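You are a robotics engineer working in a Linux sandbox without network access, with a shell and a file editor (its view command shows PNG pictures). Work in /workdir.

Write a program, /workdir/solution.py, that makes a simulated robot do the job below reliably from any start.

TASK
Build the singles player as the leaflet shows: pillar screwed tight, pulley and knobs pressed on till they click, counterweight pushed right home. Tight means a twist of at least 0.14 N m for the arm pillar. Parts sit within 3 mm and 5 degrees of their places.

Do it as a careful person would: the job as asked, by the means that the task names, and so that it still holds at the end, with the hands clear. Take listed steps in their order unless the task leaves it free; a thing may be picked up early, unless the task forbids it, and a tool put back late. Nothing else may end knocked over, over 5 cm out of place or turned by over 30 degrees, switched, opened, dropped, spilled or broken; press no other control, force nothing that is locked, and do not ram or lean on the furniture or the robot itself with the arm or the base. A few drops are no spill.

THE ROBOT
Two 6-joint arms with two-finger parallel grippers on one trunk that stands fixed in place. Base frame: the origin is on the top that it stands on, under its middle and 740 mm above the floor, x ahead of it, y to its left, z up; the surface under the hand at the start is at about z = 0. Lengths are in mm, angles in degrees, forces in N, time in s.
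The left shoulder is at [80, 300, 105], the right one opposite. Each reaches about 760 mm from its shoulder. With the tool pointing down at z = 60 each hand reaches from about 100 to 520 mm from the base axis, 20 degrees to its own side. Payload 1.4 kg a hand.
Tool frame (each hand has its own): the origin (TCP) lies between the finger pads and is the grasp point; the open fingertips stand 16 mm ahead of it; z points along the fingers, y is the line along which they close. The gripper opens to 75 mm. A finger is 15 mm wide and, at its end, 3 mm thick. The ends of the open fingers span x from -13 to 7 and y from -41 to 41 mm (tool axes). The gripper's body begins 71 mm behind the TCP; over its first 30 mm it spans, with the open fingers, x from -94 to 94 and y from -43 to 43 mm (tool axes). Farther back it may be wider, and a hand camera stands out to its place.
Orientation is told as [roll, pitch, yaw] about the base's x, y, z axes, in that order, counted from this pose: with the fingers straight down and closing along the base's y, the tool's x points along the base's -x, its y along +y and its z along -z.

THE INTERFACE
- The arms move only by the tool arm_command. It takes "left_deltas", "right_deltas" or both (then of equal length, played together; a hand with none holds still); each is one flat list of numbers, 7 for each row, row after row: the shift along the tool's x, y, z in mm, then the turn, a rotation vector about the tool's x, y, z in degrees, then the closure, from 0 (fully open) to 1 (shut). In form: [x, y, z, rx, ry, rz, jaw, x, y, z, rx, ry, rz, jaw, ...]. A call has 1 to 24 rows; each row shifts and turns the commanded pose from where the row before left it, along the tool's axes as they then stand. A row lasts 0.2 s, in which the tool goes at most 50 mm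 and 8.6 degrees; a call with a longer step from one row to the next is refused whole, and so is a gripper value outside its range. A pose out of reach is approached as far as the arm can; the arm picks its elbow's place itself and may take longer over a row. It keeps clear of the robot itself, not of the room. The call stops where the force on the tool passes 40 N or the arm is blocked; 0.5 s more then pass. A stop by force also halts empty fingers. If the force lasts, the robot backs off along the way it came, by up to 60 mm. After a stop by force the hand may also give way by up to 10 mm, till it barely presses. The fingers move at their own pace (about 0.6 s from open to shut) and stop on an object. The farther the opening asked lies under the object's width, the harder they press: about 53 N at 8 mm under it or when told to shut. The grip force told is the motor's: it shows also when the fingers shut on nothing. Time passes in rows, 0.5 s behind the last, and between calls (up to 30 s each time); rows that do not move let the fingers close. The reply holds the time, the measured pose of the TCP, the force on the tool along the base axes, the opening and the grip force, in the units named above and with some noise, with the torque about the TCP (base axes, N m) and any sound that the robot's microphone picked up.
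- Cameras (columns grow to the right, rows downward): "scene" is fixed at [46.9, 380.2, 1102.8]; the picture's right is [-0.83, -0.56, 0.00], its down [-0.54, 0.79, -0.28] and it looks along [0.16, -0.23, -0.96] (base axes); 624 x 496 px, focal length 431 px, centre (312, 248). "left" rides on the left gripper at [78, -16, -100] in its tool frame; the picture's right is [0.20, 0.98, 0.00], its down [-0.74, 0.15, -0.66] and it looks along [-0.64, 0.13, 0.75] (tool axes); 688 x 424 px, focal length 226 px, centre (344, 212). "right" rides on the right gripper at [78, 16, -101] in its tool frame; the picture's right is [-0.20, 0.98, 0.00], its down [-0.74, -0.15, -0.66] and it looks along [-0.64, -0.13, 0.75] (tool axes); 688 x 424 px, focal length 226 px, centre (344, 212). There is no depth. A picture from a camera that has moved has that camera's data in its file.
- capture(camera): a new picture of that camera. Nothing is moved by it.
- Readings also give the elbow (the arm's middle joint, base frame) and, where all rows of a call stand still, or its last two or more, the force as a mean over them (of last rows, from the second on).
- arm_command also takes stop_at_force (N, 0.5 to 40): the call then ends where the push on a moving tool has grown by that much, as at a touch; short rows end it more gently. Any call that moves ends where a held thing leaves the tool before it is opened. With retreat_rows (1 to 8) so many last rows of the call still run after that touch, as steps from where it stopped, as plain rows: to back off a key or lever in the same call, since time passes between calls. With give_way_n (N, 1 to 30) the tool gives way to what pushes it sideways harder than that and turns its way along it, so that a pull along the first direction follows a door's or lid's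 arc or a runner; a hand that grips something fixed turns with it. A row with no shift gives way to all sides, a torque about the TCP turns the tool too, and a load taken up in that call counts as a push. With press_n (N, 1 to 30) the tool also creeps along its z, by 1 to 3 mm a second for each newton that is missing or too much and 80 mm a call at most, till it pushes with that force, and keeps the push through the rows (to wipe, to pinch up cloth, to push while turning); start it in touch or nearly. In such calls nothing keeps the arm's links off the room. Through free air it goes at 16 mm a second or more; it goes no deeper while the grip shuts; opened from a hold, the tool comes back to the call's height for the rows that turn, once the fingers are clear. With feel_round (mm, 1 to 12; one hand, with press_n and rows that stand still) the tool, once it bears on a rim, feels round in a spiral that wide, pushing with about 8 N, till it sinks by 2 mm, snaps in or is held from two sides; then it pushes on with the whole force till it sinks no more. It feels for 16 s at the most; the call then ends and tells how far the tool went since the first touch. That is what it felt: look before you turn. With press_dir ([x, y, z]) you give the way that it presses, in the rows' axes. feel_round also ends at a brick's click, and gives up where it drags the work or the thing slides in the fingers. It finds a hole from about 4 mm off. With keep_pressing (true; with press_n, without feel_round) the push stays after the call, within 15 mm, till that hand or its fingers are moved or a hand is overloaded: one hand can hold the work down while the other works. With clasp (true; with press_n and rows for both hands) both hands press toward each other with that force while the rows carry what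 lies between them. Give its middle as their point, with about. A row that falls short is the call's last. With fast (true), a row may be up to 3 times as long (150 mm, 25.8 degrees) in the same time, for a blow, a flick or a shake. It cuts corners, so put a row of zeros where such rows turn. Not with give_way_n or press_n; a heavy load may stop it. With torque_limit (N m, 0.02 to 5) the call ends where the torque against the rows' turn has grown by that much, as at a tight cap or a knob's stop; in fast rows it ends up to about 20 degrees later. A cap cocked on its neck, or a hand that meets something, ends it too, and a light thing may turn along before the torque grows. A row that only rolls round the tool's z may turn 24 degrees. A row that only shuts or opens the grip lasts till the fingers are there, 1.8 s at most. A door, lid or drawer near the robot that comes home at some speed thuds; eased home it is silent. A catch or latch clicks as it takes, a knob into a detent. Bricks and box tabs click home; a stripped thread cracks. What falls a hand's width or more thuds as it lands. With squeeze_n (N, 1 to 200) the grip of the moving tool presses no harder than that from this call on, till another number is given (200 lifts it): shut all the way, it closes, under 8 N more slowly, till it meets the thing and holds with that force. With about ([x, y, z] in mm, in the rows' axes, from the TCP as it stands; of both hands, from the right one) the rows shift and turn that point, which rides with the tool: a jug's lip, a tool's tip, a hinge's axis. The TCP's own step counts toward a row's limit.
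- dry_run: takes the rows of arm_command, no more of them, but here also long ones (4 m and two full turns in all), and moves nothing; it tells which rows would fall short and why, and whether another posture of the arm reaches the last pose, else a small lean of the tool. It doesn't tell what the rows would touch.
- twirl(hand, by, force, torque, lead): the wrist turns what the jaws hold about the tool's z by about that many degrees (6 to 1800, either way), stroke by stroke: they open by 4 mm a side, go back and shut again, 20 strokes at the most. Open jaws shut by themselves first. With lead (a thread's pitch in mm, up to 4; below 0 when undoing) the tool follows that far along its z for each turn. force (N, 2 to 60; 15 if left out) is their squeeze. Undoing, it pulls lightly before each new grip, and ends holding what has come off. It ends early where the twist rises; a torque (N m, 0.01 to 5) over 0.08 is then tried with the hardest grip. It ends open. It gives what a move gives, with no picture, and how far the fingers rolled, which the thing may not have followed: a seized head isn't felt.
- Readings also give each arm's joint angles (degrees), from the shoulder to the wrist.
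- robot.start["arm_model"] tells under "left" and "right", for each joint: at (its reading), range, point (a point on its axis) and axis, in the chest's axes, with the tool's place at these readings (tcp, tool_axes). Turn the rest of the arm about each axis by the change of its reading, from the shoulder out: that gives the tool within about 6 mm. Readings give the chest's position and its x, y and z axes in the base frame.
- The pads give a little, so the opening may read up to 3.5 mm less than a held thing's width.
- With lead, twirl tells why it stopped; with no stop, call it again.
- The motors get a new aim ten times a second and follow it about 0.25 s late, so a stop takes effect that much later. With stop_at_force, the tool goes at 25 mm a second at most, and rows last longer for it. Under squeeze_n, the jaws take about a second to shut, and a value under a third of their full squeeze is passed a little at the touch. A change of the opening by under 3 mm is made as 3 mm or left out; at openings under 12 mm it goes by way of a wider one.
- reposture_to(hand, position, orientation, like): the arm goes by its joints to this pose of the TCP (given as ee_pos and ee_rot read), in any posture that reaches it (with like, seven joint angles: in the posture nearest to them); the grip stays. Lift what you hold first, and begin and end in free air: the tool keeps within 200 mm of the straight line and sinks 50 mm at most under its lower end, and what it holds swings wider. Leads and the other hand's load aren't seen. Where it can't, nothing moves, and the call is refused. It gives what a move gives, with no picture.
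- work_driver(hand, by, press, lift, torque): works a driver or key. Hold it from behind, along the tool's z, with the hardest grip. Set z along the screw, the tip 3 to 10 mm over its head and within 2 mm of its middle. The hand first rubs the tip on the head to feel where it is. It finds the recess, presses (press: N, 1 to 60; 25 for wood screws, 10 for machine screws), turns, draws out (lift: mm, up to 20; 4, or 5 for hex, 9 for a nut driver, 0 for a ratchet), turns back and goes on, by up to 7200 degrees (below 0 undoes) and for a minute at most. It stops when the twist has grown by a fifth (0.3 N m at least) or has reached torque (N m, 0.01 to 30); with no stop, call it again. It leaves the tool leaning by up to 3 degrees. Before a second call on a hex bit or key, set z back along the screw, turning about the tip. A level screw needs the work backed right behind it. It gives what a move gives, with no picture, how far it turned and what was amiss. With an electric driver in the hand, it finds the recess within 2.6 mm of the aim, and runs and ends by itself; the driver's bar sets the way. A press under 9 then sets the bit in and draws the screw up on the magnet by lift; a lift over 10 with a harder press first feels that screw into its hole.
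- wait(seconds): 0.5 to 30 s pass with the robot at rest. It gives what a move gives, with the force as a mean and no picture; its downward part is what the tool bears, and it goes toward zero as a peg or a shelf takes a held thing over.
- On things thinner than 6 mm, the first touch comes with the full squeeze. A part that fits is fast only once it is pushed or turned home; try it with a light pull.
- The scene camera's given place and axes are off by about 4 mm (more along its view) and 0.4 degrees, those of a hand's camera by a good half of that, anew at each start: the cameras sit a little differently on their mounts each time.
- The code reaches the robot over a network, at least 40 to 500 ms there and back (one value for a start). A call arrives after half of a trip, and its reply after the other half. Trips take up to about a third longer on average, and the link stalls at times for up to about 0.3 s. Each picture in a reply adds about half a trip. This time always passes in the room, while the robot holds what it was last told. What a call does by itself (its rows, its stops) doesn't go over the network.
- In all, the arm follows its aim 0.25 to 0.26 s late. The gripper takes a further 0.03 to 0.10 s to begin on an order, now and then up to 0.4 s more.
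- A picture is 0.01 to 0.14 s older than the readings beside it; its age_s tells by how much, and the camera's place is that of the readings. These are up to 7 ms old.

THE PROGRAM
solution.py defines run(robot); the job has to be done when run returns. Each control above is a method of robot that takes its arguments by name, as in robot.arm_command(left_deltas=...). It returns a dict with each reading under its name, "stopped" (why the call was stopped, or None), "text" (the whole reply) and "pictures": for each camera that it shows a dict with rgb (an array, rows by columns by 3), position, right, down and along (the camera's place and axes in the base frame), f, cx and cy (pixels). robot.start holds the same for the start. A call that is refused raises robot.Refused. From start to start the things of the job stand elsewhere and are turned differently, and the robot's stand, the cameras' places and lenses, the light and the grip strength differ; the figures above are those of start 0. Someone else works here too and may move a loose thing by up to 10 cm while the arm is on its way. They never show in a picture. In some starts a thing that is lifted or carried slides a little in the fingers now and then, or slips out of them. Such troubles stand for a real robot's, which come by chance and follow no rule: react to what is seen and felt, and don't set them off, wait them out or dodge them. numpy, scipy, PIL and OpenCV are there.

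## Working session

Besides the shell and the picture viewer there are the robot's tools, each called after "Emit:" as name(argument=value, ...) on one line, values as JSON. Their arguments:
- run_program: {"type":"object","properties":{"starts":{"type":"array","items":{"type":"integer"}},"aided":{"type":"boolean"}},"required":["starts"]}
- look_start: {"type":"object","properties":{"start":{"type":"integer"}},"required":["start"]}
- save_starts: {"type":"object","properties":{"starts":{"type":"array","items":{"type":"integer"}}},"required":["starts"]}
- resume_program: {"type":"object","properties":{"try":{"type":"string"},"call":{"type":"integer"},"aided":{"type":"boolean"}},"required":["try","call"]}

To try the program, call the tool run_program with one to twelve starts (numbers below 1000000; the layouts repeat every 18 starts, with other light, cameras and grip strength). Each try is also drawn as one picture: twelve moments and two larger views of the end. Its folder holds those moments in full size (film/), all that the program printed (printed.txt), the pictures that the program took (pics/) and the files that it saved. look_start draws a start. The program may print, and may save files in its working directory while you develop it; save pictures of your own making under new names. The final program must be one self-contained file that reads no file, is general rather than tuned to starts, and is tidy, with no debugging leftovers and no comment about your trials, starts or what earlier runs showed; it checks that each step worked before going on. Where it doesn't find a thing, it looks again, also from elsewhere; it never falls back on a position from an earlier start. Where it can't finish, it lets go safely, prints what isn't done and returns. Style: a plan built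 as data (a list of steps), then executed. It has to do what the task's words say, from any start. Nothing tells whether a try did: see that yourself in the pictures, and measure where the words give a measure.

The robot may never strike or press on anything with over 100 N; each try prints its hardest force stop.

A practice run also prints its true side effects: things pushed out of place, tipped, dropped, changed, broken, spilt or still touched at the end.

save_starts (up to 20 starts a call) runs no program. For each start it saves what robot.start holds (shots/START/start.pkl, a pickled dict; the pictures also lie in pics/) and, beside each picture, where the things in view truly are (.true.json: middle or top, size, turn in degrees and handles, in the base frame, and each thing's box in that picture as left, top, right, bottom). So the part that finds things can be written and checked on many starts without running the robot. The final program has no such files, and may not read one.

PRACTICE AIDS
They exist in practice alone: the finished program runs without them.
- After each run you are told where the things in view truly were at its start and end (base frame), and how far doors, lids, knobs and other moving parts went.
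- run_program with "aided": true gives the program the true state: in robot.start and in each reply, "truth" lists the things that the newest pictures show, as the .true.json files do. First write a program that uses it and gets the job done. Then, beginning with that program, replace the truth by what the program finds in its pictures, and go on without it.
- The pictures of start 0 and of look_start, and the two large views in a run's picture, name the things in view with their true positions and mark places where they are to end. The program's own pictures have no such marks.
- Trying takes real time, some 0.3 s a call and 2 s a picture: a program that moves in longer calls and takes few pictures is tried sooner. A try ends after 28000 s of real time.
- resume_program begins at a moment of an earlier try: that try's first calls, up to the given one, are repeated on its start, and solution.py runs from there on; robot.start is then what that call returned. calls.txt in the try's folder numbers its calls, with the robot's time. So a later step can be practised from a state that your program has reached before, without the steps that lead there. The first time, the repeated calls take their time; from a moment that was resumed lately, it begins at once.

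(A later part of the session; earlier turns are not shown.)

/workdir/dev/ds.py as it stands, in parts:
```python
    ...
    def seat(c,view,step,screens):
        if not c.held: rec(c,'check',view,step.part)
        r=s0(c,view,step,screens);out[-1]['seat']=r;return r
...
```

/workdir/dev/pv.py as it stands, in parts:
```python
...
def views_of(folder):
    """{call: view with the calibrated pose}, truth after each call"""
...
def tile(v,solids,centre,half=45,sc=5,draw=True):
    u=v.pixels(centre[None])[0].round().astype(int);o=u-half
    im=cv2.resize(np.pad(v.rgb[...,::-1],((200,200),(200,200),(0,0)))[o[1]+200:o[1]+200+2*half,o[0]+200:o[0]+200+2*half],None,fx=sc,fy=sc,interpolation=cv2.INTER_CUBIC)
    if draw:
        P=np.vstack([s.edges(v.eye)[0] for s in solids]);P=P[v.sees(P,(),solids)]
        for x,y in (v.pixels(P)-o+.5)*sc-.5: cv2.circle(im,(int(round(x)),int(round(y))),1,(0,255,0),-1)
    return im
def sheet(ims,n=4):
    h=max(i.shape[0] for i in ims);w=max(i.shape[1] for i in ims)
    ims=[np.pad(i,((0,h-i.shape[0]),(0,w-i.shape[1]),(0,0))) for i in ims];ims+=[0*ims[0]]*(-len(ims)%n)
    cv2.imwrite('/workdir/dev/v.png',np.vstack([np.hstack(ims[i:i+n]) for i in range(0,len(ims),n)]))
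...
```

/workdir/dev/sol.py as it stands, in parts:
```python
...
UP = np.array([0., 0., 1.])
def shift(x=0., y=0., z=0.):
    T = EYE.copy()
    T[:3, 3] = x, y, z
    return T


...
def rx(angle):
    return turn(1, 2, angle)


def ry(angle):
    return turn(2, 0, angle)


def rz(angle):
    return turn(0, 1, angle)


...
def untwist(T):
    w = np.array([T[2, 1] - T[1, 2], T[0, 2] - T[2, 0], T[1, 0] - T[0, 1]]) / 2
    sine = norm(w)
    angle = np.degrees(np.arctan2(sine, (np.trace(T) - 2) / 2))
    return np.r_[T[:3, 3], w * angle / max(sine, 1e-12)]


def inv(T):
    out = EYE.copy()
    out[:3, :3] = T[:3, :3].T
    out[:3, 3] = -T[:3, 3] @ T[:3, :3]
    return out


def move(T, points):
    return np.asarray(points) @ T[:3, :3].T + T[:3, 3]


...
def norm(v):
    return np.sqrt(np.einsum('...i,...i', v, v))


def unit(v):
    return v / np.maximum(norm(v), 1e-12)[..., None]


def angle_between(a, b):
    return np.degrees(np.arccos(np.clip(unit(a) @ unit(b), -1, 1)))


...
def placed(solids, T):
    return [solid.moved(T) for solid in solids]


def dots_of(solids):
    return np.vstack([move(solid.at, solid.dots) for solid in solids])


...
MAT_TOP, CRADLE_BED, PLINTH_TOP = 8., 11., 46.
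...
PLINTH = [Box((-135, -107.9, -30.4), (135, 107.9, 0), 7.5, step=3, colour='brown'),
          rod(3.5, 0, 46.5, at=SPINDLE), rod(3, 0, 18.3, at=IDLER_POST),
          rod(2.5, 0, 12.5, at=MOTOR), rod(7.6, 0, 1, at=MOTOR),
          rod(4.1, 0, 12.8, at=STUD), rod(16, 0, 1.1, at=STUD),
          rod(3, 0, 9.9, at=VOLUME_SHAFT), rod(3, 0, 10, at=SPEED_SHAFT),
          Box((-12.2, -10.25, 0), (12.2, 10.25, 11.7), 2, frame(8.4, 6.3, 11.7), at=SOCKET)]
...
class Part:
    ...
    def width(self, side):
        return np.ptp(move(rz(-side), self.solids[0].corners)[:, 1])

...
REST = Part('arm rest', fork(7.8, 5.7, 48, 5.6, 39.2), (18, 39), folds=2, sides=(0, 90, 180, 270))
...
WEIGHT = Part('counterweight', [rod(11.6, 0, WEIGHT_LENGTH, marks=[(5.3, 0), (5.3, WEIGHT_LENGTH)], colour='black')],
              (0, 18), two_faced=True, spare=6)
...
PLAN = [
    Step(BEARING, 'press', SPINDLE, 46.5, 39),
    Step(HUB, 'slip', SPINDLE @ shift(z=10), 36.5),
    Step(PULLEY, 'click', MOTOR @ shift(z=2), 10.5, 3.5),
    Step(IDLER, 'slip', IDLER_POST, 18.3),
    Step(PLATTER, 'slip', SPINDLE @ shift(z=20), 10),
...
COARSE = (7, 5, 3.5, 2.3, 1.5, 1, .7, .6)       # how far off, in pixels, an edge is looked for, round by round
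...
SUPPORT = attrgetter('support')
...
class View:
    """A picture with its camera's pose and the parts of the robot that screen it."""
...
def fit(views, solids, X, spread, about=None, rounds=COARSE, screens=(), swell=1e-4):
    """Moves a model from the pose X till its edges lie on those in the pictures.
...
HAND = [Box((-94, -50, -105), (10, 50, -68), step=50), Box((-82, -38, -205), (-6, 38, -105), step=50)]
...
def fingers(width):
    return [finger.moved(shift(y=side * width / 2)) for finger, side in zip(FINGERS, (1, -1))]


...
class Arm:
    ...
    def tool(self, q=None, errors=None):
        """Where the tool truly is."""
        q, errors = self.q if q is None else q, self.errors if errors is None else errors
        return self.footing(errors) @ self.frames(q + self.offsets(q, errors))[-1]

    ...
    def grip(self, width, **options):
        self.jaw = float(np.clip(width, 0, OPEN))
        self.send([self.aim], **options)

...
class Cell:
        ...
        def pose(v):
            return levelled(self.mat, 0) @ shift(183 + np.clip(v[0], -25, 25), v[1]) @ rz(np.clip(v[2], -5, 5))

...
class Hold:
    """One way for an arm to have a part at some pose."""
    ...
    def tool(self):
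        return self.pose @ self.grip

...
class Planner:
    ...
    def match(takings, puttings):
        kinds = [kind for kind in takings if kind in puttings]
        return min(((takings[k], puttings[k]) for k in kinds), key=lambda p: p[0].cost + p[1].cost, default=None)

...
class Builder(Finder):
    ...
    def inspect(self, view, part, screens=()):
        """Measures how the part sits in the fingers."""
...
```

```bash
cd /workdir; cat > dev/ch.py <<'EOF'
"""chains of in-hand pictures with truth, stored for quick tests of inspect"""
from pv import *
import pickle,os
def mid_of(part):
    D=dots_of(part.solids);return (D.min(0)+D.max(0))/2
def chains(run):
    c,get,out,d=views_of(run);built=-1;res=[];cur=None
    for l in open(f'/workdir/runs/{run}/log.txt'):
        m=re.match(r'== checkpoint \d+: built (\d+)',l)
        if m: built=int(m[1]);cur=None
        if re.match(r'\[\d+ t\d+\] grasp',l): cur=dict(run=run,k=built,rows=[]);res.append(cur)
        m=re.match(r'\[(\d+) t\d+\] +held',l)
        if m and cur is not None and int(m[1]) in out and len(cur['rows'])<7:
            n=int(m[1]);v=get(n);step=PLAN[built];T=v.truth;p=T['walnut plinth'];r=dict(n=n,both='TRUE' in l,t=T.get(step.part.name),log=l)
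            if r['both']:
                P=d['cks'][max(x for x in d['cks'] if x<=n)]['plinth'];TP=shift(*p['centre'][:2],PLINTH_TOP)@rz(p['yaw'])
                asm=[s for st in PLAN[:built] for s in placed(st.part.solids,st.seat)]
                f=fit([v],PLINTH+asm,P,(5,5,4,1,1,1.5),P@shift(*step.seat[:3,3]));r.update(P=P,G=f.pose@inv(TP),plinth=f.pose,sup=f.support)
            r.update(rgb=v.rgb,names=v.names,T=v.T,f=v.focal,centre=v.centre,tool=v.arm.tool(v.q),screens=[(s.at) for s in v.screens[:4]],width=v.width)
            cur['rows'].append(r)
    return [c for c in res if any(r['both'] for r in c['rows'])]
def view_of(r):
    v=View(dict(rgb=r['rgb'],position=[0,0,0],right=[1,0,0],down=[0,1,0],along=[0,0,1],f=r['f'],cx=r['centre'][0]+.5,cy=r['centre'][1]+.5));v.T=r['T'];v.names=r['names'];v.q=None
    v.screens=placed([*fingers(r['width']),*HAND],r['tool']);return v
if __name__=='__main__':
    for run in sys.argv[1:]: pickle.dump(chains(run),open(f'/workdir/dev/ds/ch_{run}.pkl','wb'));print(run,flush=True)
EOF
cd dev; export OMP_NUM_THREADS=1 OPENBLAS_NUM_THREADS=1; time python3 ch.py 020_start{36,37,38,40,41,42,43,44,45}; cat /tmp/dt3.txt; du -sh ds; df -h /workdir | tail -1
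```

```text
020_start36
020_start37
020_start38
020_start40
020_start41
020_start42
020_start43
020_start44
020_start45
45 plat 89 arm 87 hub 83 adap 87 whee 92 bear 88 knob 90 knob 92 pull 87 rest 72 coun 79 pill 86 23
36 plat 83 arm 84 hub 72 adap 91 whee 90 bear 82 knob 92 knob 92 pull 86 rest 87 coun 73 pill 79 9
37 plat 88 arm 84 hub 85 adap 89 whee 90 bear 81 knob 90 knob 90 pull 84 rest 85 coun 78 pill 84 10
38 plat 83 arm 76 hub 69 adap 81 whee 88 bear 84 knob 90 knob 84 pull 82 rest 72 coun 71 pill 69 36
40 plat 79 arm 85 hub 77 adap 85 whee 87 bear 83 knob 92 knob 94 pull 80 rest 88 coun 81 pill 75 14
41 plat 86 arm 86 hub 83 adap 88 whee 91 bear 91 knob 90 knob 93 pull 82 rest 80 coun 82 pill 81 9
42 plat 84 arm 88 hub 82 adap 91 whee 90 bear 86 knob 89 knob 94 pull 88 rest 89 coun 86 pill 75 15
43 plat 79 arm 82 hub 75 adap 88 whee 90 bear 86 knob 90 knob 91 pull 83 rest 86 coun 82 pill 74 15
44 plat 80 arm 74 hub 73 adap 84 !e2 t180 y0! whee 83 bear 88 knob 76 knob 86 pull 88 rest 77 !e2 t0 y-6! coun 73 pill 61 29
27 plat 80 arm 84 hub 75 adap 89 whee 86 bear 88 knob 85 knob 93 pull 83 rest 86 coun 78 pill 81 10
28 plat 83 arm 81 hub 82 adap 84 whee 82 bear 87 knob 83 knob 90 pull 83 rest 84 coun 77 pill 74 13
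355M	ds
/dev/vda        252G  4.0G   78G   5% /
real	1m8.155s
user	1m4.805s
sys	0m2.594s
```

```bash
cd /workdir; cat > dev/ci.py <<'EOF'
from ch import *
import glob,types
def load(ks):
    return [c for f in sorted(glob.glob('/workdir/dev/ds/ch_*.pkl')) for c in pickle.load(open(f,'rb')) if c['k'] in ks]
def truth_pose(r,part,step):
    t=r['t'];R=rz(t['yaw'])
    if part is WEIGHT: R=R@rx(-90)
    return r['G']@shift(*t['centre'])@R@shift(*-mid_of(part))
def play(ch,inspect,rng):
    step=PLAN[ch['k']];part=step.part;first=next(r for r in ch['rows'] if r['both'])
    if first['t']['tilt']%90>3 and first['t']['tilt']<87: return []
    X=truth_pose(first,part,step);T=first['tool']
    X=T@shift(*rng.normal(size=3)*(1,.3,1))@inv(T)@X
    class A:
        def tool(s,q=None): return s.T
    b=Builder.__new__(Builder);arm=A();b.taken=b.held=Hold(arm,X,inv(X)@T,part.width(0),0);out=[]
    for r in ch['rows']:
        arm.T=r['tool'];v=view_of(r)
        scr=placed(PLINTH,r['P'])+[s for st in PLAN[:ch['k']] for s in placed(st.part.solids,r['P']@st.seat)] if r['both'] else ()
        b.plinth=r.get('P',first['P'])
        try: f=inspect(b,v,part,scr)
        except Trouble as e: out.append((r['n'],None));continue
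        if r['both'] and r['sup']>.55:
            e=move(f.pose,mid_of(part))-move(r['G'],r['t']['centre']);fx=unit(arm.T[:3,0]*(1,1,0));fy=np.cross(UP,fx)
            tilt=angle_between(f.pose[:3,2],r['G'][:3,2]);tilt=min(tilt,180-tilt)
            out.append((r['n'],np.array([e@fx,e@fy,e[2],tilt-r['t']['tilt'],f.support]),f,v))
    return out
def report(ks,variants,show=2.):
    C=load(ks)
    for k in ks:
        for name,ins in variants.items():
            rng=np.random.default_rng(1);E=[];bad=[]
            for ch in C:
                if ch['k']==k:
                    for o in play(ch,ins,rng):
                        if o[1] is None: bad.append(f"{ch['run'][-2:]}:{o[0]} ASTRAY");continue
                        E.append(o[1])
                        if norm(o[1][:2])>show or abs(o[1][3])>4: bad.append(f"{ch['run'][-2:]}:{o[0]}{o[1][:4].round(0).astype(int)}")
            if E: E=np.array(E);print(PLAN[k].part.name[-7:],name,len(E),'med',np.median(E,0),'mad',1.5*np.median(abs(E-np.median(E,0)),0)[:3],*bad[:9],len(bad),flush=True)
if __name__=='__main__':
    report(list(map(int,sys.argv[1:])),{'old':Builder.inspect})
EOF
cd dev; export OMP_NUM_THREADS=1 OPENBLAS_NUM_THREADS=1; time python3 ci.py 0 1 2 3 4 5 6 7 8 9; tail -7 /tmp/dt3.txt
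```

```text
bearing old 18 med [ 0.28 -0.15  0.18  0.    0.73] mad [0.4  0.49 0.57] 0
ter hub old 16 med [ 0.1   0.1   0.22 -0.54  0.66] mad [0.23 0.35 0.22] 0
 pulley old 17 med [-0.39 -0.13 -0.48 -0.08  0.77] mad [0.52 0.46 0.78] 0
r wheel old 13 med [ 0.05 -0.27 -0.55  0.04  0.82] mad [0.68 0.27 0.97] 0
platter old 2 med [-0.81 -0.25 -0.17 -0.05  0.81] mad [0.01 0.52 0.07] 0
adapter old 18 med [-0.53  0.23  0.35 -0.45  0.8 ] mad [0.61 0.47 0.48] 0
 pillar old 16 med [ 0.05  0.08 -1.   -0.37  0.78] mad [0.92 0.91 1.03] 45:392[  3   0  -4 -90] 45:396[  1   4  -2 -83] 2
rm rest old 48 med [-0.09 -0.27 -0.28 -0.51  0.73] mad [2.5  0.76 1.45] 36:487[ 3 -1  2 -7] 37:579[-2 -1  0  0] 37:610[ 7  1  2 -3] 37:622[-3 -1 -2  2] 37:629[-4 -2 -4 -1] 37:659[-5 -1 -4 -3] 37:662[-2 -1 -1  0] 37:695[-4 -1 -3  1] 37:727[5 0 3 3] 24
one arm old 61 med [ 0.32  0.42 -0.33  0.09  0.79] mad [0.7  0.4  0.48] 0
rweight old 6 med [-0.08  0.6   0.4  -0.23  0.76] mad [0.34 0.15 0.33] 0
28 plat 83 arm 81 hub 82 adap 84 whee 82 bear 87 knob 83 knob 90 pull 83 rest 84 coun 77 pill 74 13
29 plat 89 arm 82 hub 84 adap 83 whee 81 bear 89 knob 88 knob 91 pull 88 rest 73 coun 73 pill 85 17
30 plat 75 arm 76 hub 69 adap 83 whee 84 bear 77 knob 88 knob 92 pull 82 rest 76 !e1 t0 y22! coun 78 pill 70 30
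31 plat 84 arm 84 hub 84 adap 87 whee 89 bear 89 knob 90 knob 93 pull 88 rest 84 coun 81 pill 73 14
32 plat 82 arm 80 hub 78 adap 86 whee 84 bear 81 knob 84 knob 85 pull 87 rest 82 coun 69 pill 77 9
33 plat 77 arm 74 hub 70 adap 82 whee 87 bear 80 knob 85 knob 90 pull 80 rest 83 coun 77 pill 77 41
34 plat 80 arm 73 hub 58 !e3 t158 y0! adap 86 whee 86 bear 85 knob 87 knob 92 pull 83 rest 77 coun 70 pill 80 49
real	0m39.475s
user	0m38.646s
sys	0m0.609s
```

```bash
cd /workdir/dev; cat > cj.py <<'EOF'
from ci import *
C=load([7]);ims=[]
for ch in C:
    first=next(r for r in ch['rows'] if r['both']);X0=inv(first['tool'])@truth_pose(first,REST,PLAN[7])
    print(ch['run'],[(r['n'],r['t']['tilt']) for r in ch['rows']],round(np.degrees(np.arcsin(first['tool'][2,0]))))
    if len(ims)<20 and ch['run'][-2:] in sys.argv[1:] and first['t']['tilt']<4:
      for r in ch['rows'][:4]:
        v=view_of(r);X=truth_pose(r,REST,PLAN[7]) if r['both'] else r['tool']@X0
        ims.append(tile(v,placed(REST.solids,X),move(X,(0,0,20)),half=55,sc=3,draw=0))
      ims+=[0*ims[0]]*(-len(ims)%4)
sheet(ims)
EOF
python3 cj.py 36 37 42 40
```

```text
020_start36 [(462, 1), (464, 1), (470, 14), (484, 14), (487, 15), (504, 26), (510, 33)] -15
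020_start37 [(571, 1), (573, 1), (579, 1)] -30
020_start37 [(605, 3), (610, 12), (622, 3), (629, 3)] -16
020_start37 [(659, 3), (662, 1)] -16
020_start37 [(689, 3), (695, 2)] -16
020_start37 [(721, 3), (727, 6), (741, 5), (749, 5), (760, 5), (767, 4), (778, 5)] -16
020_start38 [(781, 1), (783, 2), (788, 1), (802, 1), (807, 0), (820, 1), (823, 0)] -8
020_start40 [(1195, 0), (1197, 0), (1200, 0)] -15
020_start41 [(482, 1), (484, 2), (490, 2)] -8
020_start42 [(550, 0), (552, 1), (559, 21), (574, 1), (586, 0), (605, 1), (614, 0)] -23
020_start42 [(697, 1), (702, 1), (716, 1), (724, 1), (742, 1), (750, 1), (761, 0)] -23
020_start43 [(463, 0), (465, 0), (468, 1)] -8
```

View /workdir/dev/v.png

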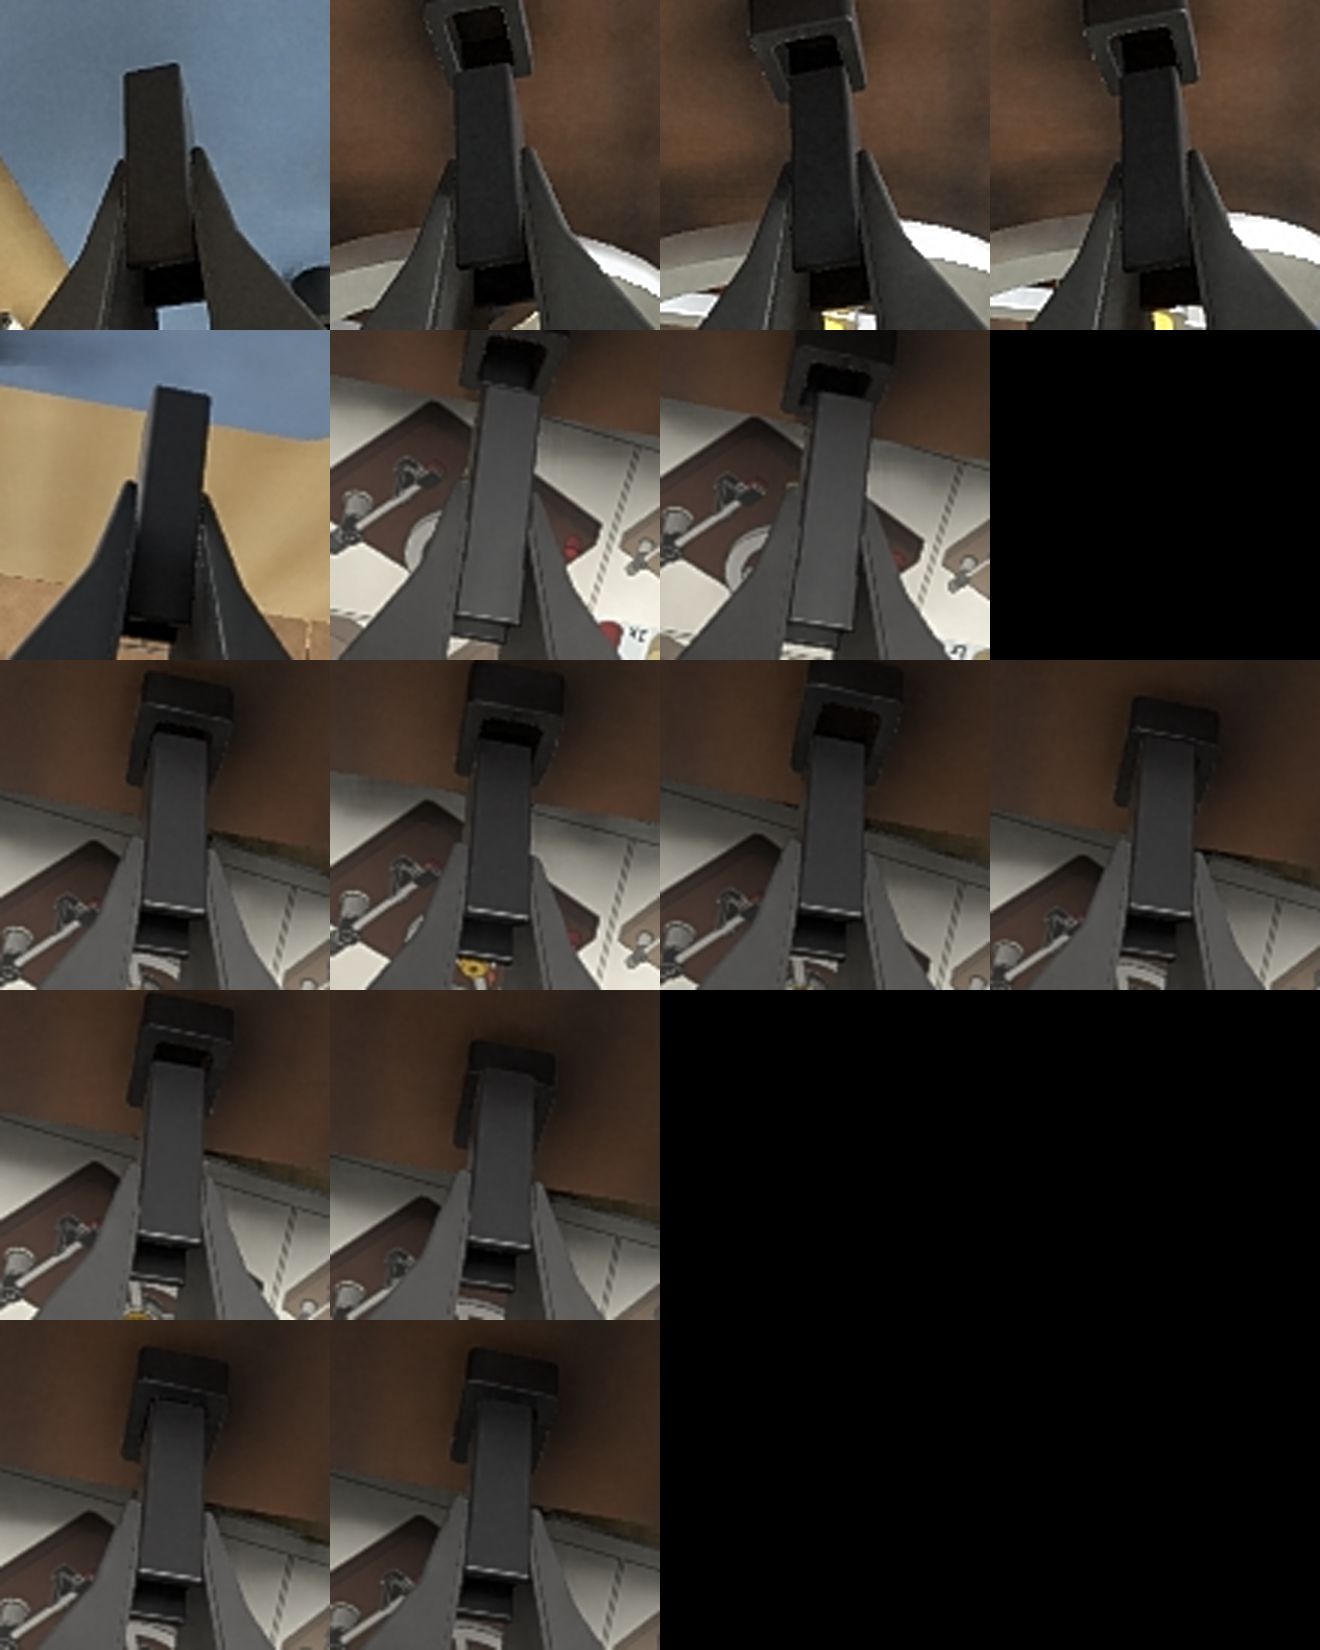

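```bash
cd /workdir/dev; cat > ck.py <<'EOF'
from ci import *
def make(gain,sgain,tight,swell=.012,p=1.,keep=False,fp=2.5):
    def inspect(self, view, part, screens=()):
        T=self.held.arm.tool(view.q);first=self.held is self.taken
        was=T@inv(self.held.grip)
        def refit(X,spread,**more): return fit([view],part.solids,X,spread,T,screens=screens,**more)
        seen=refit(was,(fp,1,fp,.1,.1,.1),swell=swell) if first else refit(was,(p,p,p,.1,.1,.1),rounds=tight,swell=swell)
        if keep and not first: seen.pose=T@shift(*untwist(inv(T)@seen.pose@inv(was)@T)[:3]*keep)@inv(T)@was
        slid=refit(was,(8,1.5,8,.1,.1,.1),swell=.005)
        if slid.support>seen.support+gain: seen=slid
        starts=[seen.pose]
        if seen.support<.6: starts+=[T@shift(z=slide)@ry(swing)@inv(self.taken.grip) for slide in (0,7) for swing in (-20,0,20)]
        best=max((refit(X,(6,1.5,6,2,8,2),swell=.005) for X in starts),key=SUPPORT)
        if best.support>seen.support+sgain: seen=best
        self.held=replace(self.held,grip=inv(seen.pose)@T)
        return seen
    return inspect
if __name__=='__main__':
  V={'a':make(.06,.1,COARSE[4:]),'b':make(.06,.1,COARSE[5:]),'c':make(.1,.13,COARSE[5:]),'d':make(.1,.13,COARSE[5:],.03),'e':make(.1,.13,COARSE[5:],.03,keep=.3),'f':make(.1,.13,COARSE[5:],.004,keep=.3),'g':make(.3,.3,COARSE[5:],.012,keep=.01)}
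  report(list(map(int,sys.argv[1:])),V)
EOF
export OMP_NUM_THREADS=1 OPENBLAS_NUM_THREADS=1; time python3 ck.py 7
```

```text
rm rest a 48 med [-0.18 -0.04 -0.38 -0.72  0.72] mad [1.51 0.64 0.96] 37:741[-2 -1  0  4] 37:749[-3 -1  0 -4] 37:760[-2 -1  0 -5] 37:767[-2 -1  0 -4] 37:778[-3 -1 -1 -5] 38:783[-3  0 -3 -2] 38:788[-3  0 -3  0] 38:802[-3  1 -3  0] 38:807[-3  0 -2  2] 13
rm rest b 48 med [-0.26 -0.02 -0.33 -0.72  0.72] mad [1.44 0.64 0.9 ] 37:741[-2 -1  0  4] 37:749[-3 -1  0 -4] 37:760[-2 -1  0 -5] 37:767[-2 -1  0 -4] 37:778[-3 -1 -1 -5] 38:783[-3  0 -3 -2] 38:788[-3  0 -3  0] 38:802[-3  1 -3  0] 38:807[-3  0 -2  2] 13
rm rest c 48 med [-0.26 -0.02 -0.33 -0.7   0.71] mad [1.44 0.62 0.9 ] 37:741[-2 -1  0  4] 37:749[-3 -1  0 -4] 37:760[-2 -1  0 -5] 37:767[-2 -1  0 -4] 37:778[-3 -1 -1 -5] 38:783[-3  0 -3 -1] 38:788[-2  0 -2  0] 38:802[-3  1 -2 -1] 38:807[-2  0 -2  2] 13
rm rest d 48 med [-0.19 -0.06 -0.1  -0.73  0.72] mad [1.18 0.56 0.73] 37:741[-2  0  0  4] 37:749[-2 -1  0 -4] 37:760[-2 -1  0 -5] 37:767[-2 -1  1 -4] 37:778[-3 -1  0 -5] 5
rm rest e 48 med [-0.19 -0.08 -0.14 -0.7   0.72] mad [1.23 0.51 0.71] 37:741[-1  0  0  4] 37:760[-1 -1 -1 -5] 37:778[-2 -1 -1 -5] 3
rm rest f 48 med [-0.26 -0.02 -0.43 -0.7   0.72] mad [1.45 0.53 0.93] 37:659[-2 -1 -2 -3] 37:662[-2 -1 -1  1] 37:741[-2  0  0  4] 37:760[-2 -1 -1 -5] 37:778[-3 -1 -1 -5] 38:783[-3  0 -3 -2] 38:802[-3  1 -2  0] 38:807[-2  0 -2  2] 38:820[-2  0 -2 -1] 12
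rm rest g 48 med [-0.37  0.03 -0.41 -0.7   0.71] mad [1.39 0.42 1.02] 37:741[-1  0 -1  4] 37:760[-1  0 -1 -5] 37:778[-1  0 -2 -5] 38:783[-2  0 -2 -2] 38:802[-2  1 -1  0] 38:820[-2  0 -1 -1] 38:823[-2  1 -2  2] 41:484[-2  1 -2 -2] 41:490[-2  1 -2 -1] 9
real	0m13.791s
user	0m13.836s
sys	0m0.346s
```

```bash
cd /workdir/dev; cat > cl.py <<'EOF'
from ck import *
def slipping(ins,size):
    rng=np.random.default_rng(2)
    def f(self,view,part,screens=()):
        if self.held is not self.taken:
            a=rng.uniform(0,6.3);self.held=replace(self.held,grip=self.held.grip@shift(size*np.cos(a),0,size*np.sin(a)));self.taken=replace(self.held)
        return ins(self,view,part,screens)
    return f
d=make(.08,.12,COARSE[4:],.03);e=make(.03,.08,COARSE[4:],.02)
V={'d':d,'e':e,'old3':slipping(Builder.inspect,3),'d3':slipping(d,3),'e3':slipping(e,3),'old7':slipping(Builder.inspect,7),'d7':slipping(d,7),'e7':slipping(e,7)}
import ci
def rep(ks):
    C=load(ks)
    for k in ks:
        o=[]
        for name,ins in V.items():
            rng=np.random.default_rng(1);E=np.array([x[1] for ch in C if ch['k']==k for x in play(ch,ins,rng)]);h=norm(E[:,:2])
            o.append(f'{name} {np.median(h):.2f}/{np.percentile(h,90):.1f}')
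        print(PLAN[k].part.name[-7:],len(E),*o,sep='  ',flush=True)
rep(list(map(int,sys.argv[1:])))
EOF
export OMP_NUM_THREADS=1 OPENBLAS_NUM_THREADS=1; python3 cl.py 0 1 2 3 5 > /tmp/a.txt & python3 cl.py 6 7 8 9; wait; cat /tmp/a.txt; grep -h "held" /workdir/runs/0{15,16,17,20}*/log.txt | grep -v "rest" | awk '{print}' | python3 -c "
import sys,re,numpy as np
for l in sys.stdin:
    m=re.search(r'sup ([\d.]+) (\d+) slid \[(.*?)\]',l)
    if m and float(m[1])<.56: print(l.strip()[:150])
" | head -30
```

```text
 pillar  16  d 0.88/2.1  e 0.92/2.1  old3 0.93/2.1  d3 1.25/2.2  e3 1.24/2.1  old7 1.02/2.7  d7 0.90/2.7  e7 0.88/8.3
rm rest  48  d 0.85/2.3  e 0.84/2.2  old3 2.88/5.1  d3 1.84/4.7  e3 2.36/5.3  old7 3.27/12.1  d7 2.94/11.9  e7 2.96/10.7
one arm  61  d 0.82/1.3  e 0.74/1.2  old3 0.94/1.5  d3 1.57/3.6  e3 1.57/3.4  old7 1.28/31.6  d7 1.30/26.8  e7 1.30/28.5
rweight  6  d 0.65/1.0  e 0.66/1.0  old3 0.92/1.2  d3 1.86/3.0  e3 1.76/2.8  old7 1.08/1.7  d7 1.37/4.4  e7 1.37/4.3
bearing  18  d 0.64/0.9  e 0.61/0.9  old3 0.89/1.3  d3 1.45/2.3  e3 1.39/2.0  old7 0.98/1.7  d7 0.93/3.1  e7 0.93/3.0
ter hub  16  d 0.44/0.9  e 0.36/0.9  old3 0.64/1.1  d3 1.16/3.2  e3 1.10/2.9  old7 0.74/1.6  d7 0.61/4.2  e7 0.54/2.2
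 pulley  17  d 0.93/1.2  e 1.20/1.6  old3 1.10/2.0  d3 2.25/2.9  e3 2.30/3.2  old7 0.83/1.6  d7 1.50/5.4  e7 1.54/5.7
r wheel  13  d 0.49/0.9  e 0.88/2.0  old3 0.85/1.9  d3 0.91/2.3  e3 1.51/2.5  old7 0.74/1.8  d7 0.89/1.6  e7 0.89/2.2
adapter  18  d 0.99/1.4  e 0.91/1.3  old3 0.83/1.2  d3 1.23/2.8  e3 1.12/2.5  old7 0.86/1.5  d7 0.82/4.5  e7 0.81/4.2
[1224 t1561]   held sup 0.54 293 slid [ 1.6  0.2 -2.9  2.1 -9.8  4.9]
[1347 t1804]   held sup 0.1 176 slid [-3.8 -2.1 -0.4  0.   0.   0. ]
[149 t339]   held sup 0.55 434 slid [-0.6  0.6 -0.6  0.   0.   0. ]
[178 t334]   held sup 0.51 446 slid [-0.9 -0.5 -0.2  0.   0.   0. ]
[181 t339]   held sup 0.43 446 slid [-0.7 -0.4 -0.6  0.   0.   0. ]  TRUE rel[ 0.5 -1.  48. ] yaw -146.0 tilt 0
[186 t344]   held sup 0.42 446 slid [-0.6 -0.4 -0.7  0.   0.   0. ]  TRUE rel[ 0.3  1.  41. ] yaw -146.0 tilt 1
[390 t709]   held sup 0.49 310 slid [-16.   -2.8  26.4   2.8 -14.2   0.3]
[399 t724]   held sup 0.46 254 slid [-3.9  2.4 -7.9  0.4  7.7 -0.1]grep: /workdir/runs/015*/log.txt: No such file or directory
```

```bash
cd /workdir; grep -v "head pan" runs/020_start40/log.txt | sed -n '/built 8/,$p' | cut -c1-190 | awk 'NR<14 || NR>62' | head -60; echo; sed -n '/built 4/,$p' runs/020_start44/log.txt | cut -c1-250 | head -12; grep -h "left the\|leaves\|slid out\|slipped" runs/0*/log.txt runs/0*/printed.txt | cut -c1-250 | head
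```

```text
== checkpoint 1212: built 8
[1212 t1537] plan tone arm left final cost [0.1 0.1] q [44. 47. 60. 57. 95. 17.] [34. 37. 61. 66. 95. 13.]
[1217 t1553] study arm merit [0.78 0.7 ] change [ 0.2 -1.1  0.   0.   0.  -0.4] at [415. -35.  19.] 0  TRUE [358.0, -39.0, 19.0] yaw -90.0 tilt 0
[1222 t1560] grasp left lean 15 width -0.7 miss [-0.7  0.1  0.9  0.7  0.  -0.1]
[1224 t1561]   held sup 0.54 293 slid [ 1.6  0.2 -2.9  2.1 -9.8  4.9] 
[1226 t1564]   held sup 0.68 290 slid [ 1.4 -0.4 -4.9  3.4  1.4  6.2]  TRUE rel[-9.2  3.2 32. ] yaw -90.0 tilt 0
[1226 t1564]   seat sup [0.74] [-0.3  0.3  0.6 -0.2  0.  -0.1]
    [1228] creep 28.5 True short 28.1 lateral [-0.2  1.5  0.1] rot [ 0.3  0.5 -0.1]
[1229 t1568]   held sup 0.67 289 slid [ 0.9 -0.3 -4.5  3.4  1.3  6.2]  TRUE rel[-2.6  8.5 24. ] yaw -83.0 tilt 2
[1229 t1568]   seat sup [0.73] [ 1.2 -0.6 -0.3 -0.2 -0.1 -0.2]
    [1232] creep 21.5 False short 28.9 lateral [0.1 0.7 0. ] rot [ 0.8  0.6 -0.2]
    [1237] push 4 short 27.8 miss [ -9.3   3.6 -25.5   0.6  -0.9   0. ] f [ 4. -2.  7.] 
[1237 t1596] enter 27.8 of 24
[1481 t2235] find volume knob 14 0.87 [ 322. -163.   17.] 0  TRUE [323.0, -162.0, 17.0] yaw -177.0 tilt 0
[1481 t2235] find speed knob 14 0.88 [ 372. -236.   17.] 0  TRUE [373.0, -235.0, 17.0] yaw 126.0 tilt 0
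[1481 t2235] find counterweight 14 0.81 [ 355. -116.   23.] 90  TRUE [355.0, -115.0, 23.0] yaw -90.0 tilt 90
[1519 t2356] find tone arm 14 0.48 [472. 202.  19.] 0  TRUE rel[-1.  14.4 10. ] yaw -85.0 tilt 15
[1519 t2356] TROUBLE tone arm the tone arm is nowhere to be seen
[1531 t2417] find tone arm 4 0.5 [544. 157.  11.] 90  TRUE rel[-1.  14.4 10. ] yaw -85.0 tilt 15
[1570 t2544] find tone arm 14 0.48 [ -23. -430.   11.] 90  TRUE rel[-1.  14.4 10. ] yaw -85.0 tilt 15
[1605 t2660] find tone arm 14 0.38 [440.  24.  19.] 0  TRUE rel[-1.  14.4 10. ] yaw -85.0 tilt 15
[1644 t2805] find tone arm 14 0.41 [ 354. -114.   22.] 0  TRUE rel[-1.  14.4 10. ] yaw -85.0 tilt 15
[1644 t2805] find volume knob 14 0.82 [ 323. -162.   17.] 0  TRUE [323.0, -162.0, 17.0] yaw -177.0 tilt 0
[1644 t2805] find speed knob 14 0.8 [ 371. -237.   17.] 0  TRUE [373.0, -235.0, 17.0] yaw 126.0 tilt 0
[1644 t2805] find counterweight 14 0.76 [ 355. -115.   23.] 90  TRUE [355.0, -115.0, 23.0] yaw -90.0 tilt 90
[1681 t2923] find tone arm 14 0.42 [469. 212.  19.] 180  TRUE rel[-1.  14.4 10. ] yaw -85.0 tilt 15
[1681 t2923] TROUBLE tone arm the tone arm is nowhere to be seen
[1691 t2973] find tone arm 3 0.36 [464.  27.  57.] 0  TRUE rel[-1.  14.4 10. ] yaw -85.0 tilt 15
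[1730 t3098] find tone arm 14 0.55 [539.   5.  11.] 0  TRUE rel[-1.  14.4 10. ] yaw -85.0 tilt 15
[1767 t3227] find tone arm 14 0.47 [301. 169.  57.] 180  TRUE rel[-1.  14.4 10. ] yaw -85.0 tilt 15
[1802 t3341] find tone arm 14 0.39 [315.  35.  57.] 0  TRUE rel[-1.  14.4 10. ] yaw -85.0 tilt 15
[1802 t3341] find volume knob 14 0.78 [ 321. -164.   17.] 0  TRUE [323.0, -162.0, 17.0] yaw -177.0 tilt 0
[1802 t3341] find speed knob 14 0.82 [ 371. -237.   17.] 0  TRUE [373.0, -235.0, 17.0] yaw 126.0 tilt 0
[1802 t3341] find counterweight 14 0.76 [ 353. -117.   23.] 90  TRUE [355.0, -115.0, 23.0] yaw -90.0 tilt 90
[1839 t3467] find tone arm 14 0.48 [476.  78.  19.] 180  TRUE rel[-1.  14.4 10. ] yaw -85.0 tilt 15
[1839 t3467] TROUBLE tone arm the tone arm is nowhere to be seen
[1853 t3529] find tone arm 4 0.54 [545. 171.  11.] 180  TRUE rel[-1.  14.4 10. ] yaw -85.0 tilt 15
[1893 t3656] find tone arm 14 0.33 [437.  38.  57.] 0  TRUE rel[-1.  14.4 10. ] yaw -85.0 tilt 15
[1930 t3785] find tone arm 14 0.41 [482. 122.  19.] 90  TRUE rel[-1.  14.4 10. ] yaw -85.0 tilt 15
[1966 t3911] find tone arm 14 0.53 [539.  16.  11.] 0  TRUE rel[-1.  14.4 10. ] yaw -85.0 tilt 15
[1966 t3911] find volume knob 14 0.87 [ 323. -163.   17.] 0  TRUE [323.0, -162.0, 17.0] yaw -177.0 tilt 0
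[1966 t3911] find speed knob 14 0.91 [ 374. -236.   17.] 0  TRUE [373.0, -235.0, 17.0] yaw 126.0 tilt 0
[1966 t3911] find counterweight 14 0.79 [ 355. -116.   23.] 90  TRUE [355.0, -115.0, 23.0] yaw -90.0 tilt 90
[2004 t4043] find tone arm 14 0.43 [  98. -312.   11.] 180  TRUE rel[-1.  14.4 10. ] yaw -85.0 tilt 15
[2004 t4043] TROUBLE tone arm the tone arm is nowhere to be seen

== checkpoint 290: built 4
[290 t477] plan spoked platter right final cost [0.3 0.3] q [ 49.  54.  49.  54. 107.  34.] [ 12. -23. 134.  42.  98.  14.]
[292 t484] study platter merit [0.68 0.56] change [-4.   0.4  0.   0.   0.  -0.2] at [435. 105.  13.] 0  TRUE [437.0, 101.0, 13.0] yaw -170.0 tilt 0
[298 t492] grasp right lean 30 width -0.4 miss [ 0.5 -0.8  0.7 -0.4 -0.1  0.1]
[300 t494]   held sup 0.61 900 slid [-0.8 -0.2  0.3  0.2 -0.3 -0.2] 
   [301] arm_command : stopped in row 13 (right hand): the held thing left the tool; the commanded pose is now the measured one | STOPPED stopped in row 13 (right hand): the held thing left the tool; the commanded pose is now th
[301 t498] TROUBLE spoked platter the right arm was stopped on its way
[315 t540] find spoked platter 4 0.38 [434. -89.  24.] 8  TRUE [431.0, -90.0, 45.0] yaw -169.0 tilt 22
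[351 t648] find spoked platter 14 0.28 [ 410. -117.   51.] 0  TRUE [431.0, -90.0, 45.0] yaw -169.0 tilt 22
[390 t768] find spoked platter 14 0.43 [ 440. -100.   13.] 0  TRUE [431.0, -90.0, 45.0] yaw -169.0 tilt 22
[426 t868] find spoked platter 14 0.42 [432. -92.  13.] 0  TRUE [431.0, -90.0, 45.0] yaw -169.0 tilt 22
[426 t868] find tone arm 14 0.76 [ 489. -340.   19.] 0  TRUE [474.0, -290.0, 19.0] yaw -174.0 tilt 0
   [1345] arm_command : head pan, tilt: [18.6, 61.9] | stopped in row 5 (left hand): the held thing left the tool; the commanded pose is now the measured one | STOPPED stopped in row 5 (left hand): the held thing left the tool; the commanded pose is 
   [301] arm_command : stopped in row 13 (right hand): the held thing left the tool; the commanded pose is now the measured one | STOPPED stopped in row 13 (right hand): the held thing left the tool; the commanded pose is now th
```

```bash
cd /workdir; grep -H "study" runs/0{16,17,18,19,20}*/log.txt runs/01[56]*/printed.txt 2>/dev/null | python3 -c "
import sys,re
for l in sys.stdin:
    m=re.search(r'merit \[([\d.]+) +([\d.]+) *\]',l)
    if m and float(m[1])<.64: print(l.strip()[5:175].replace('/log.txt',''))
" | head -40;  grep -H "check " runs/0{16,17,18,19,20}*/log.txt 2>/dev/null | python3 -c "
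import sys,re
for l in sys.stdin:
    m=re.search(r'merit \[([\d.]+) +([\d.]+) *\]',l)
    if m and float(m[1])<.52: print(l.strip()[5:175].replace('/log.txt',''))
" | head -30
```

```text
020_start37:[847 t1164] study rest merit [0.21 0.22] change [0. 0. 0. 0. 0. 0.] at [466. 237.  66.] 0  TRUE rel[-37.2 -12.7 -16.2] yaw 23.0 tilt 90
020_start40:[702 t739] study pillar merit [0.62 0.62] change [ 0.  -0.4 -4.9 -0.2  0.   0. ] at [157.  -2.  13.] 90  TRUE [167.0, 8.0, 13.0] yaw 135.0 tilt 90
020_start40:[718 t764] study pillar merit [0.59 0.68] change [3.  3.8 0.  0.  0.  0. ] at [100.   4.  15.] 0  TRUE [100.0, 4.0, 27.0] yaw -24.0 tilt 0
020_start40:[802 t796] study pillar merit [0.47 0.63] change [0. 0. 0. 0. 0. 0.] at [100.   4.  15.] 0  TRUE [100.0, 4.0, 27.0] yaw -24.0 tilt 0
020_start40:[934 t1084] study pillar merit [0.51 0.65] change [0. 0. 0. 0. 0. 0.] at [98.  4. 15.] 0  TRUE [100.0, 4.0, 27.0] yaw -24.0 tilt 0
020_start40:[1032 t1160] study pillar merit [0.56 0.72] change [1.3 2.1 0.  0.  0.  0. ] at [101.   7.  15.] 0  TRUE [100.0, 4.0, 27.0] yaw -24.0 tilt 0
020_start40:[1356 t1816] study arm merit [0.12 0.16] change [0. 0. 0. 0. 0. 0.] at [415. -37.  19.] 0  TRUE rel[-1.  14.4 10. ] yaw -85.0 tilt 15
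020_start41:[851 t1466] study counterweight merit [0.61 0.51] change [ 0.   2.2 -3.3  8.6  0.   0. ] at [ 350. -314.   23.] 90  TRUE [355.0, -315.0, 23.0] yaw -90
020_start42:[853 t1238] study rest merit [0.36 0.24] change [0. 0. 0. 0. 0. 0.] at [461.   5.  66.] 0  TRUE rel[-35.5  -1.3 -10.2] yaw -178.0 tilt 104
020_start45:[384 t702] study pillar merit [0.57 0.5 ] change [-6.  -3.7  0.   0.   0.   0. ] at [ 287. -290.   23.] 0  TRUE [470.0, -240.0, 21.0] yaw 102.0 tilt 9
020_start45:[410 t736] study pillar merit [0.52 0.47] change [0. 0. 0. 0. 0. 0.] at [ 288. -290.   23.] 0  TRUE [470.0, -240.0, 21.0] yaw 102.0 tilt 90
020_start45:[423 t770] study pillar merit [0.56 0.49] change [0. 0. 0. 0. 0. 0.] at [ 296. -282.   23.] 0  TRUE [470.0, -240.0, 21.0] yaw 102.0 tilt 90
020_start45:[436 t805] study pillar merit [0.56 0.48] change [0. 0. 0. 0. 0. 0.] at [ 296. -283.   15.] 0  TRUE [470.0, -240.0, 21.0] yaw 102.0 tilt 90
020_start45:[449 t847] study pillar merit [0.54 0.47] change [0. 0. 0. 0. 0. 0.] at [ 296. -284.   15.] 0  TRUE [470.0, -240.0, 21.0] yaw 102.0 tilt 90
020_start36:[549 t915] check rest merit [0.27 0.31] GONE fast False  TRUE [340.0, -6.0, 14.0] yaw 133.0 tilt 90 plinth [341.0, 161.0] -90.0
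```

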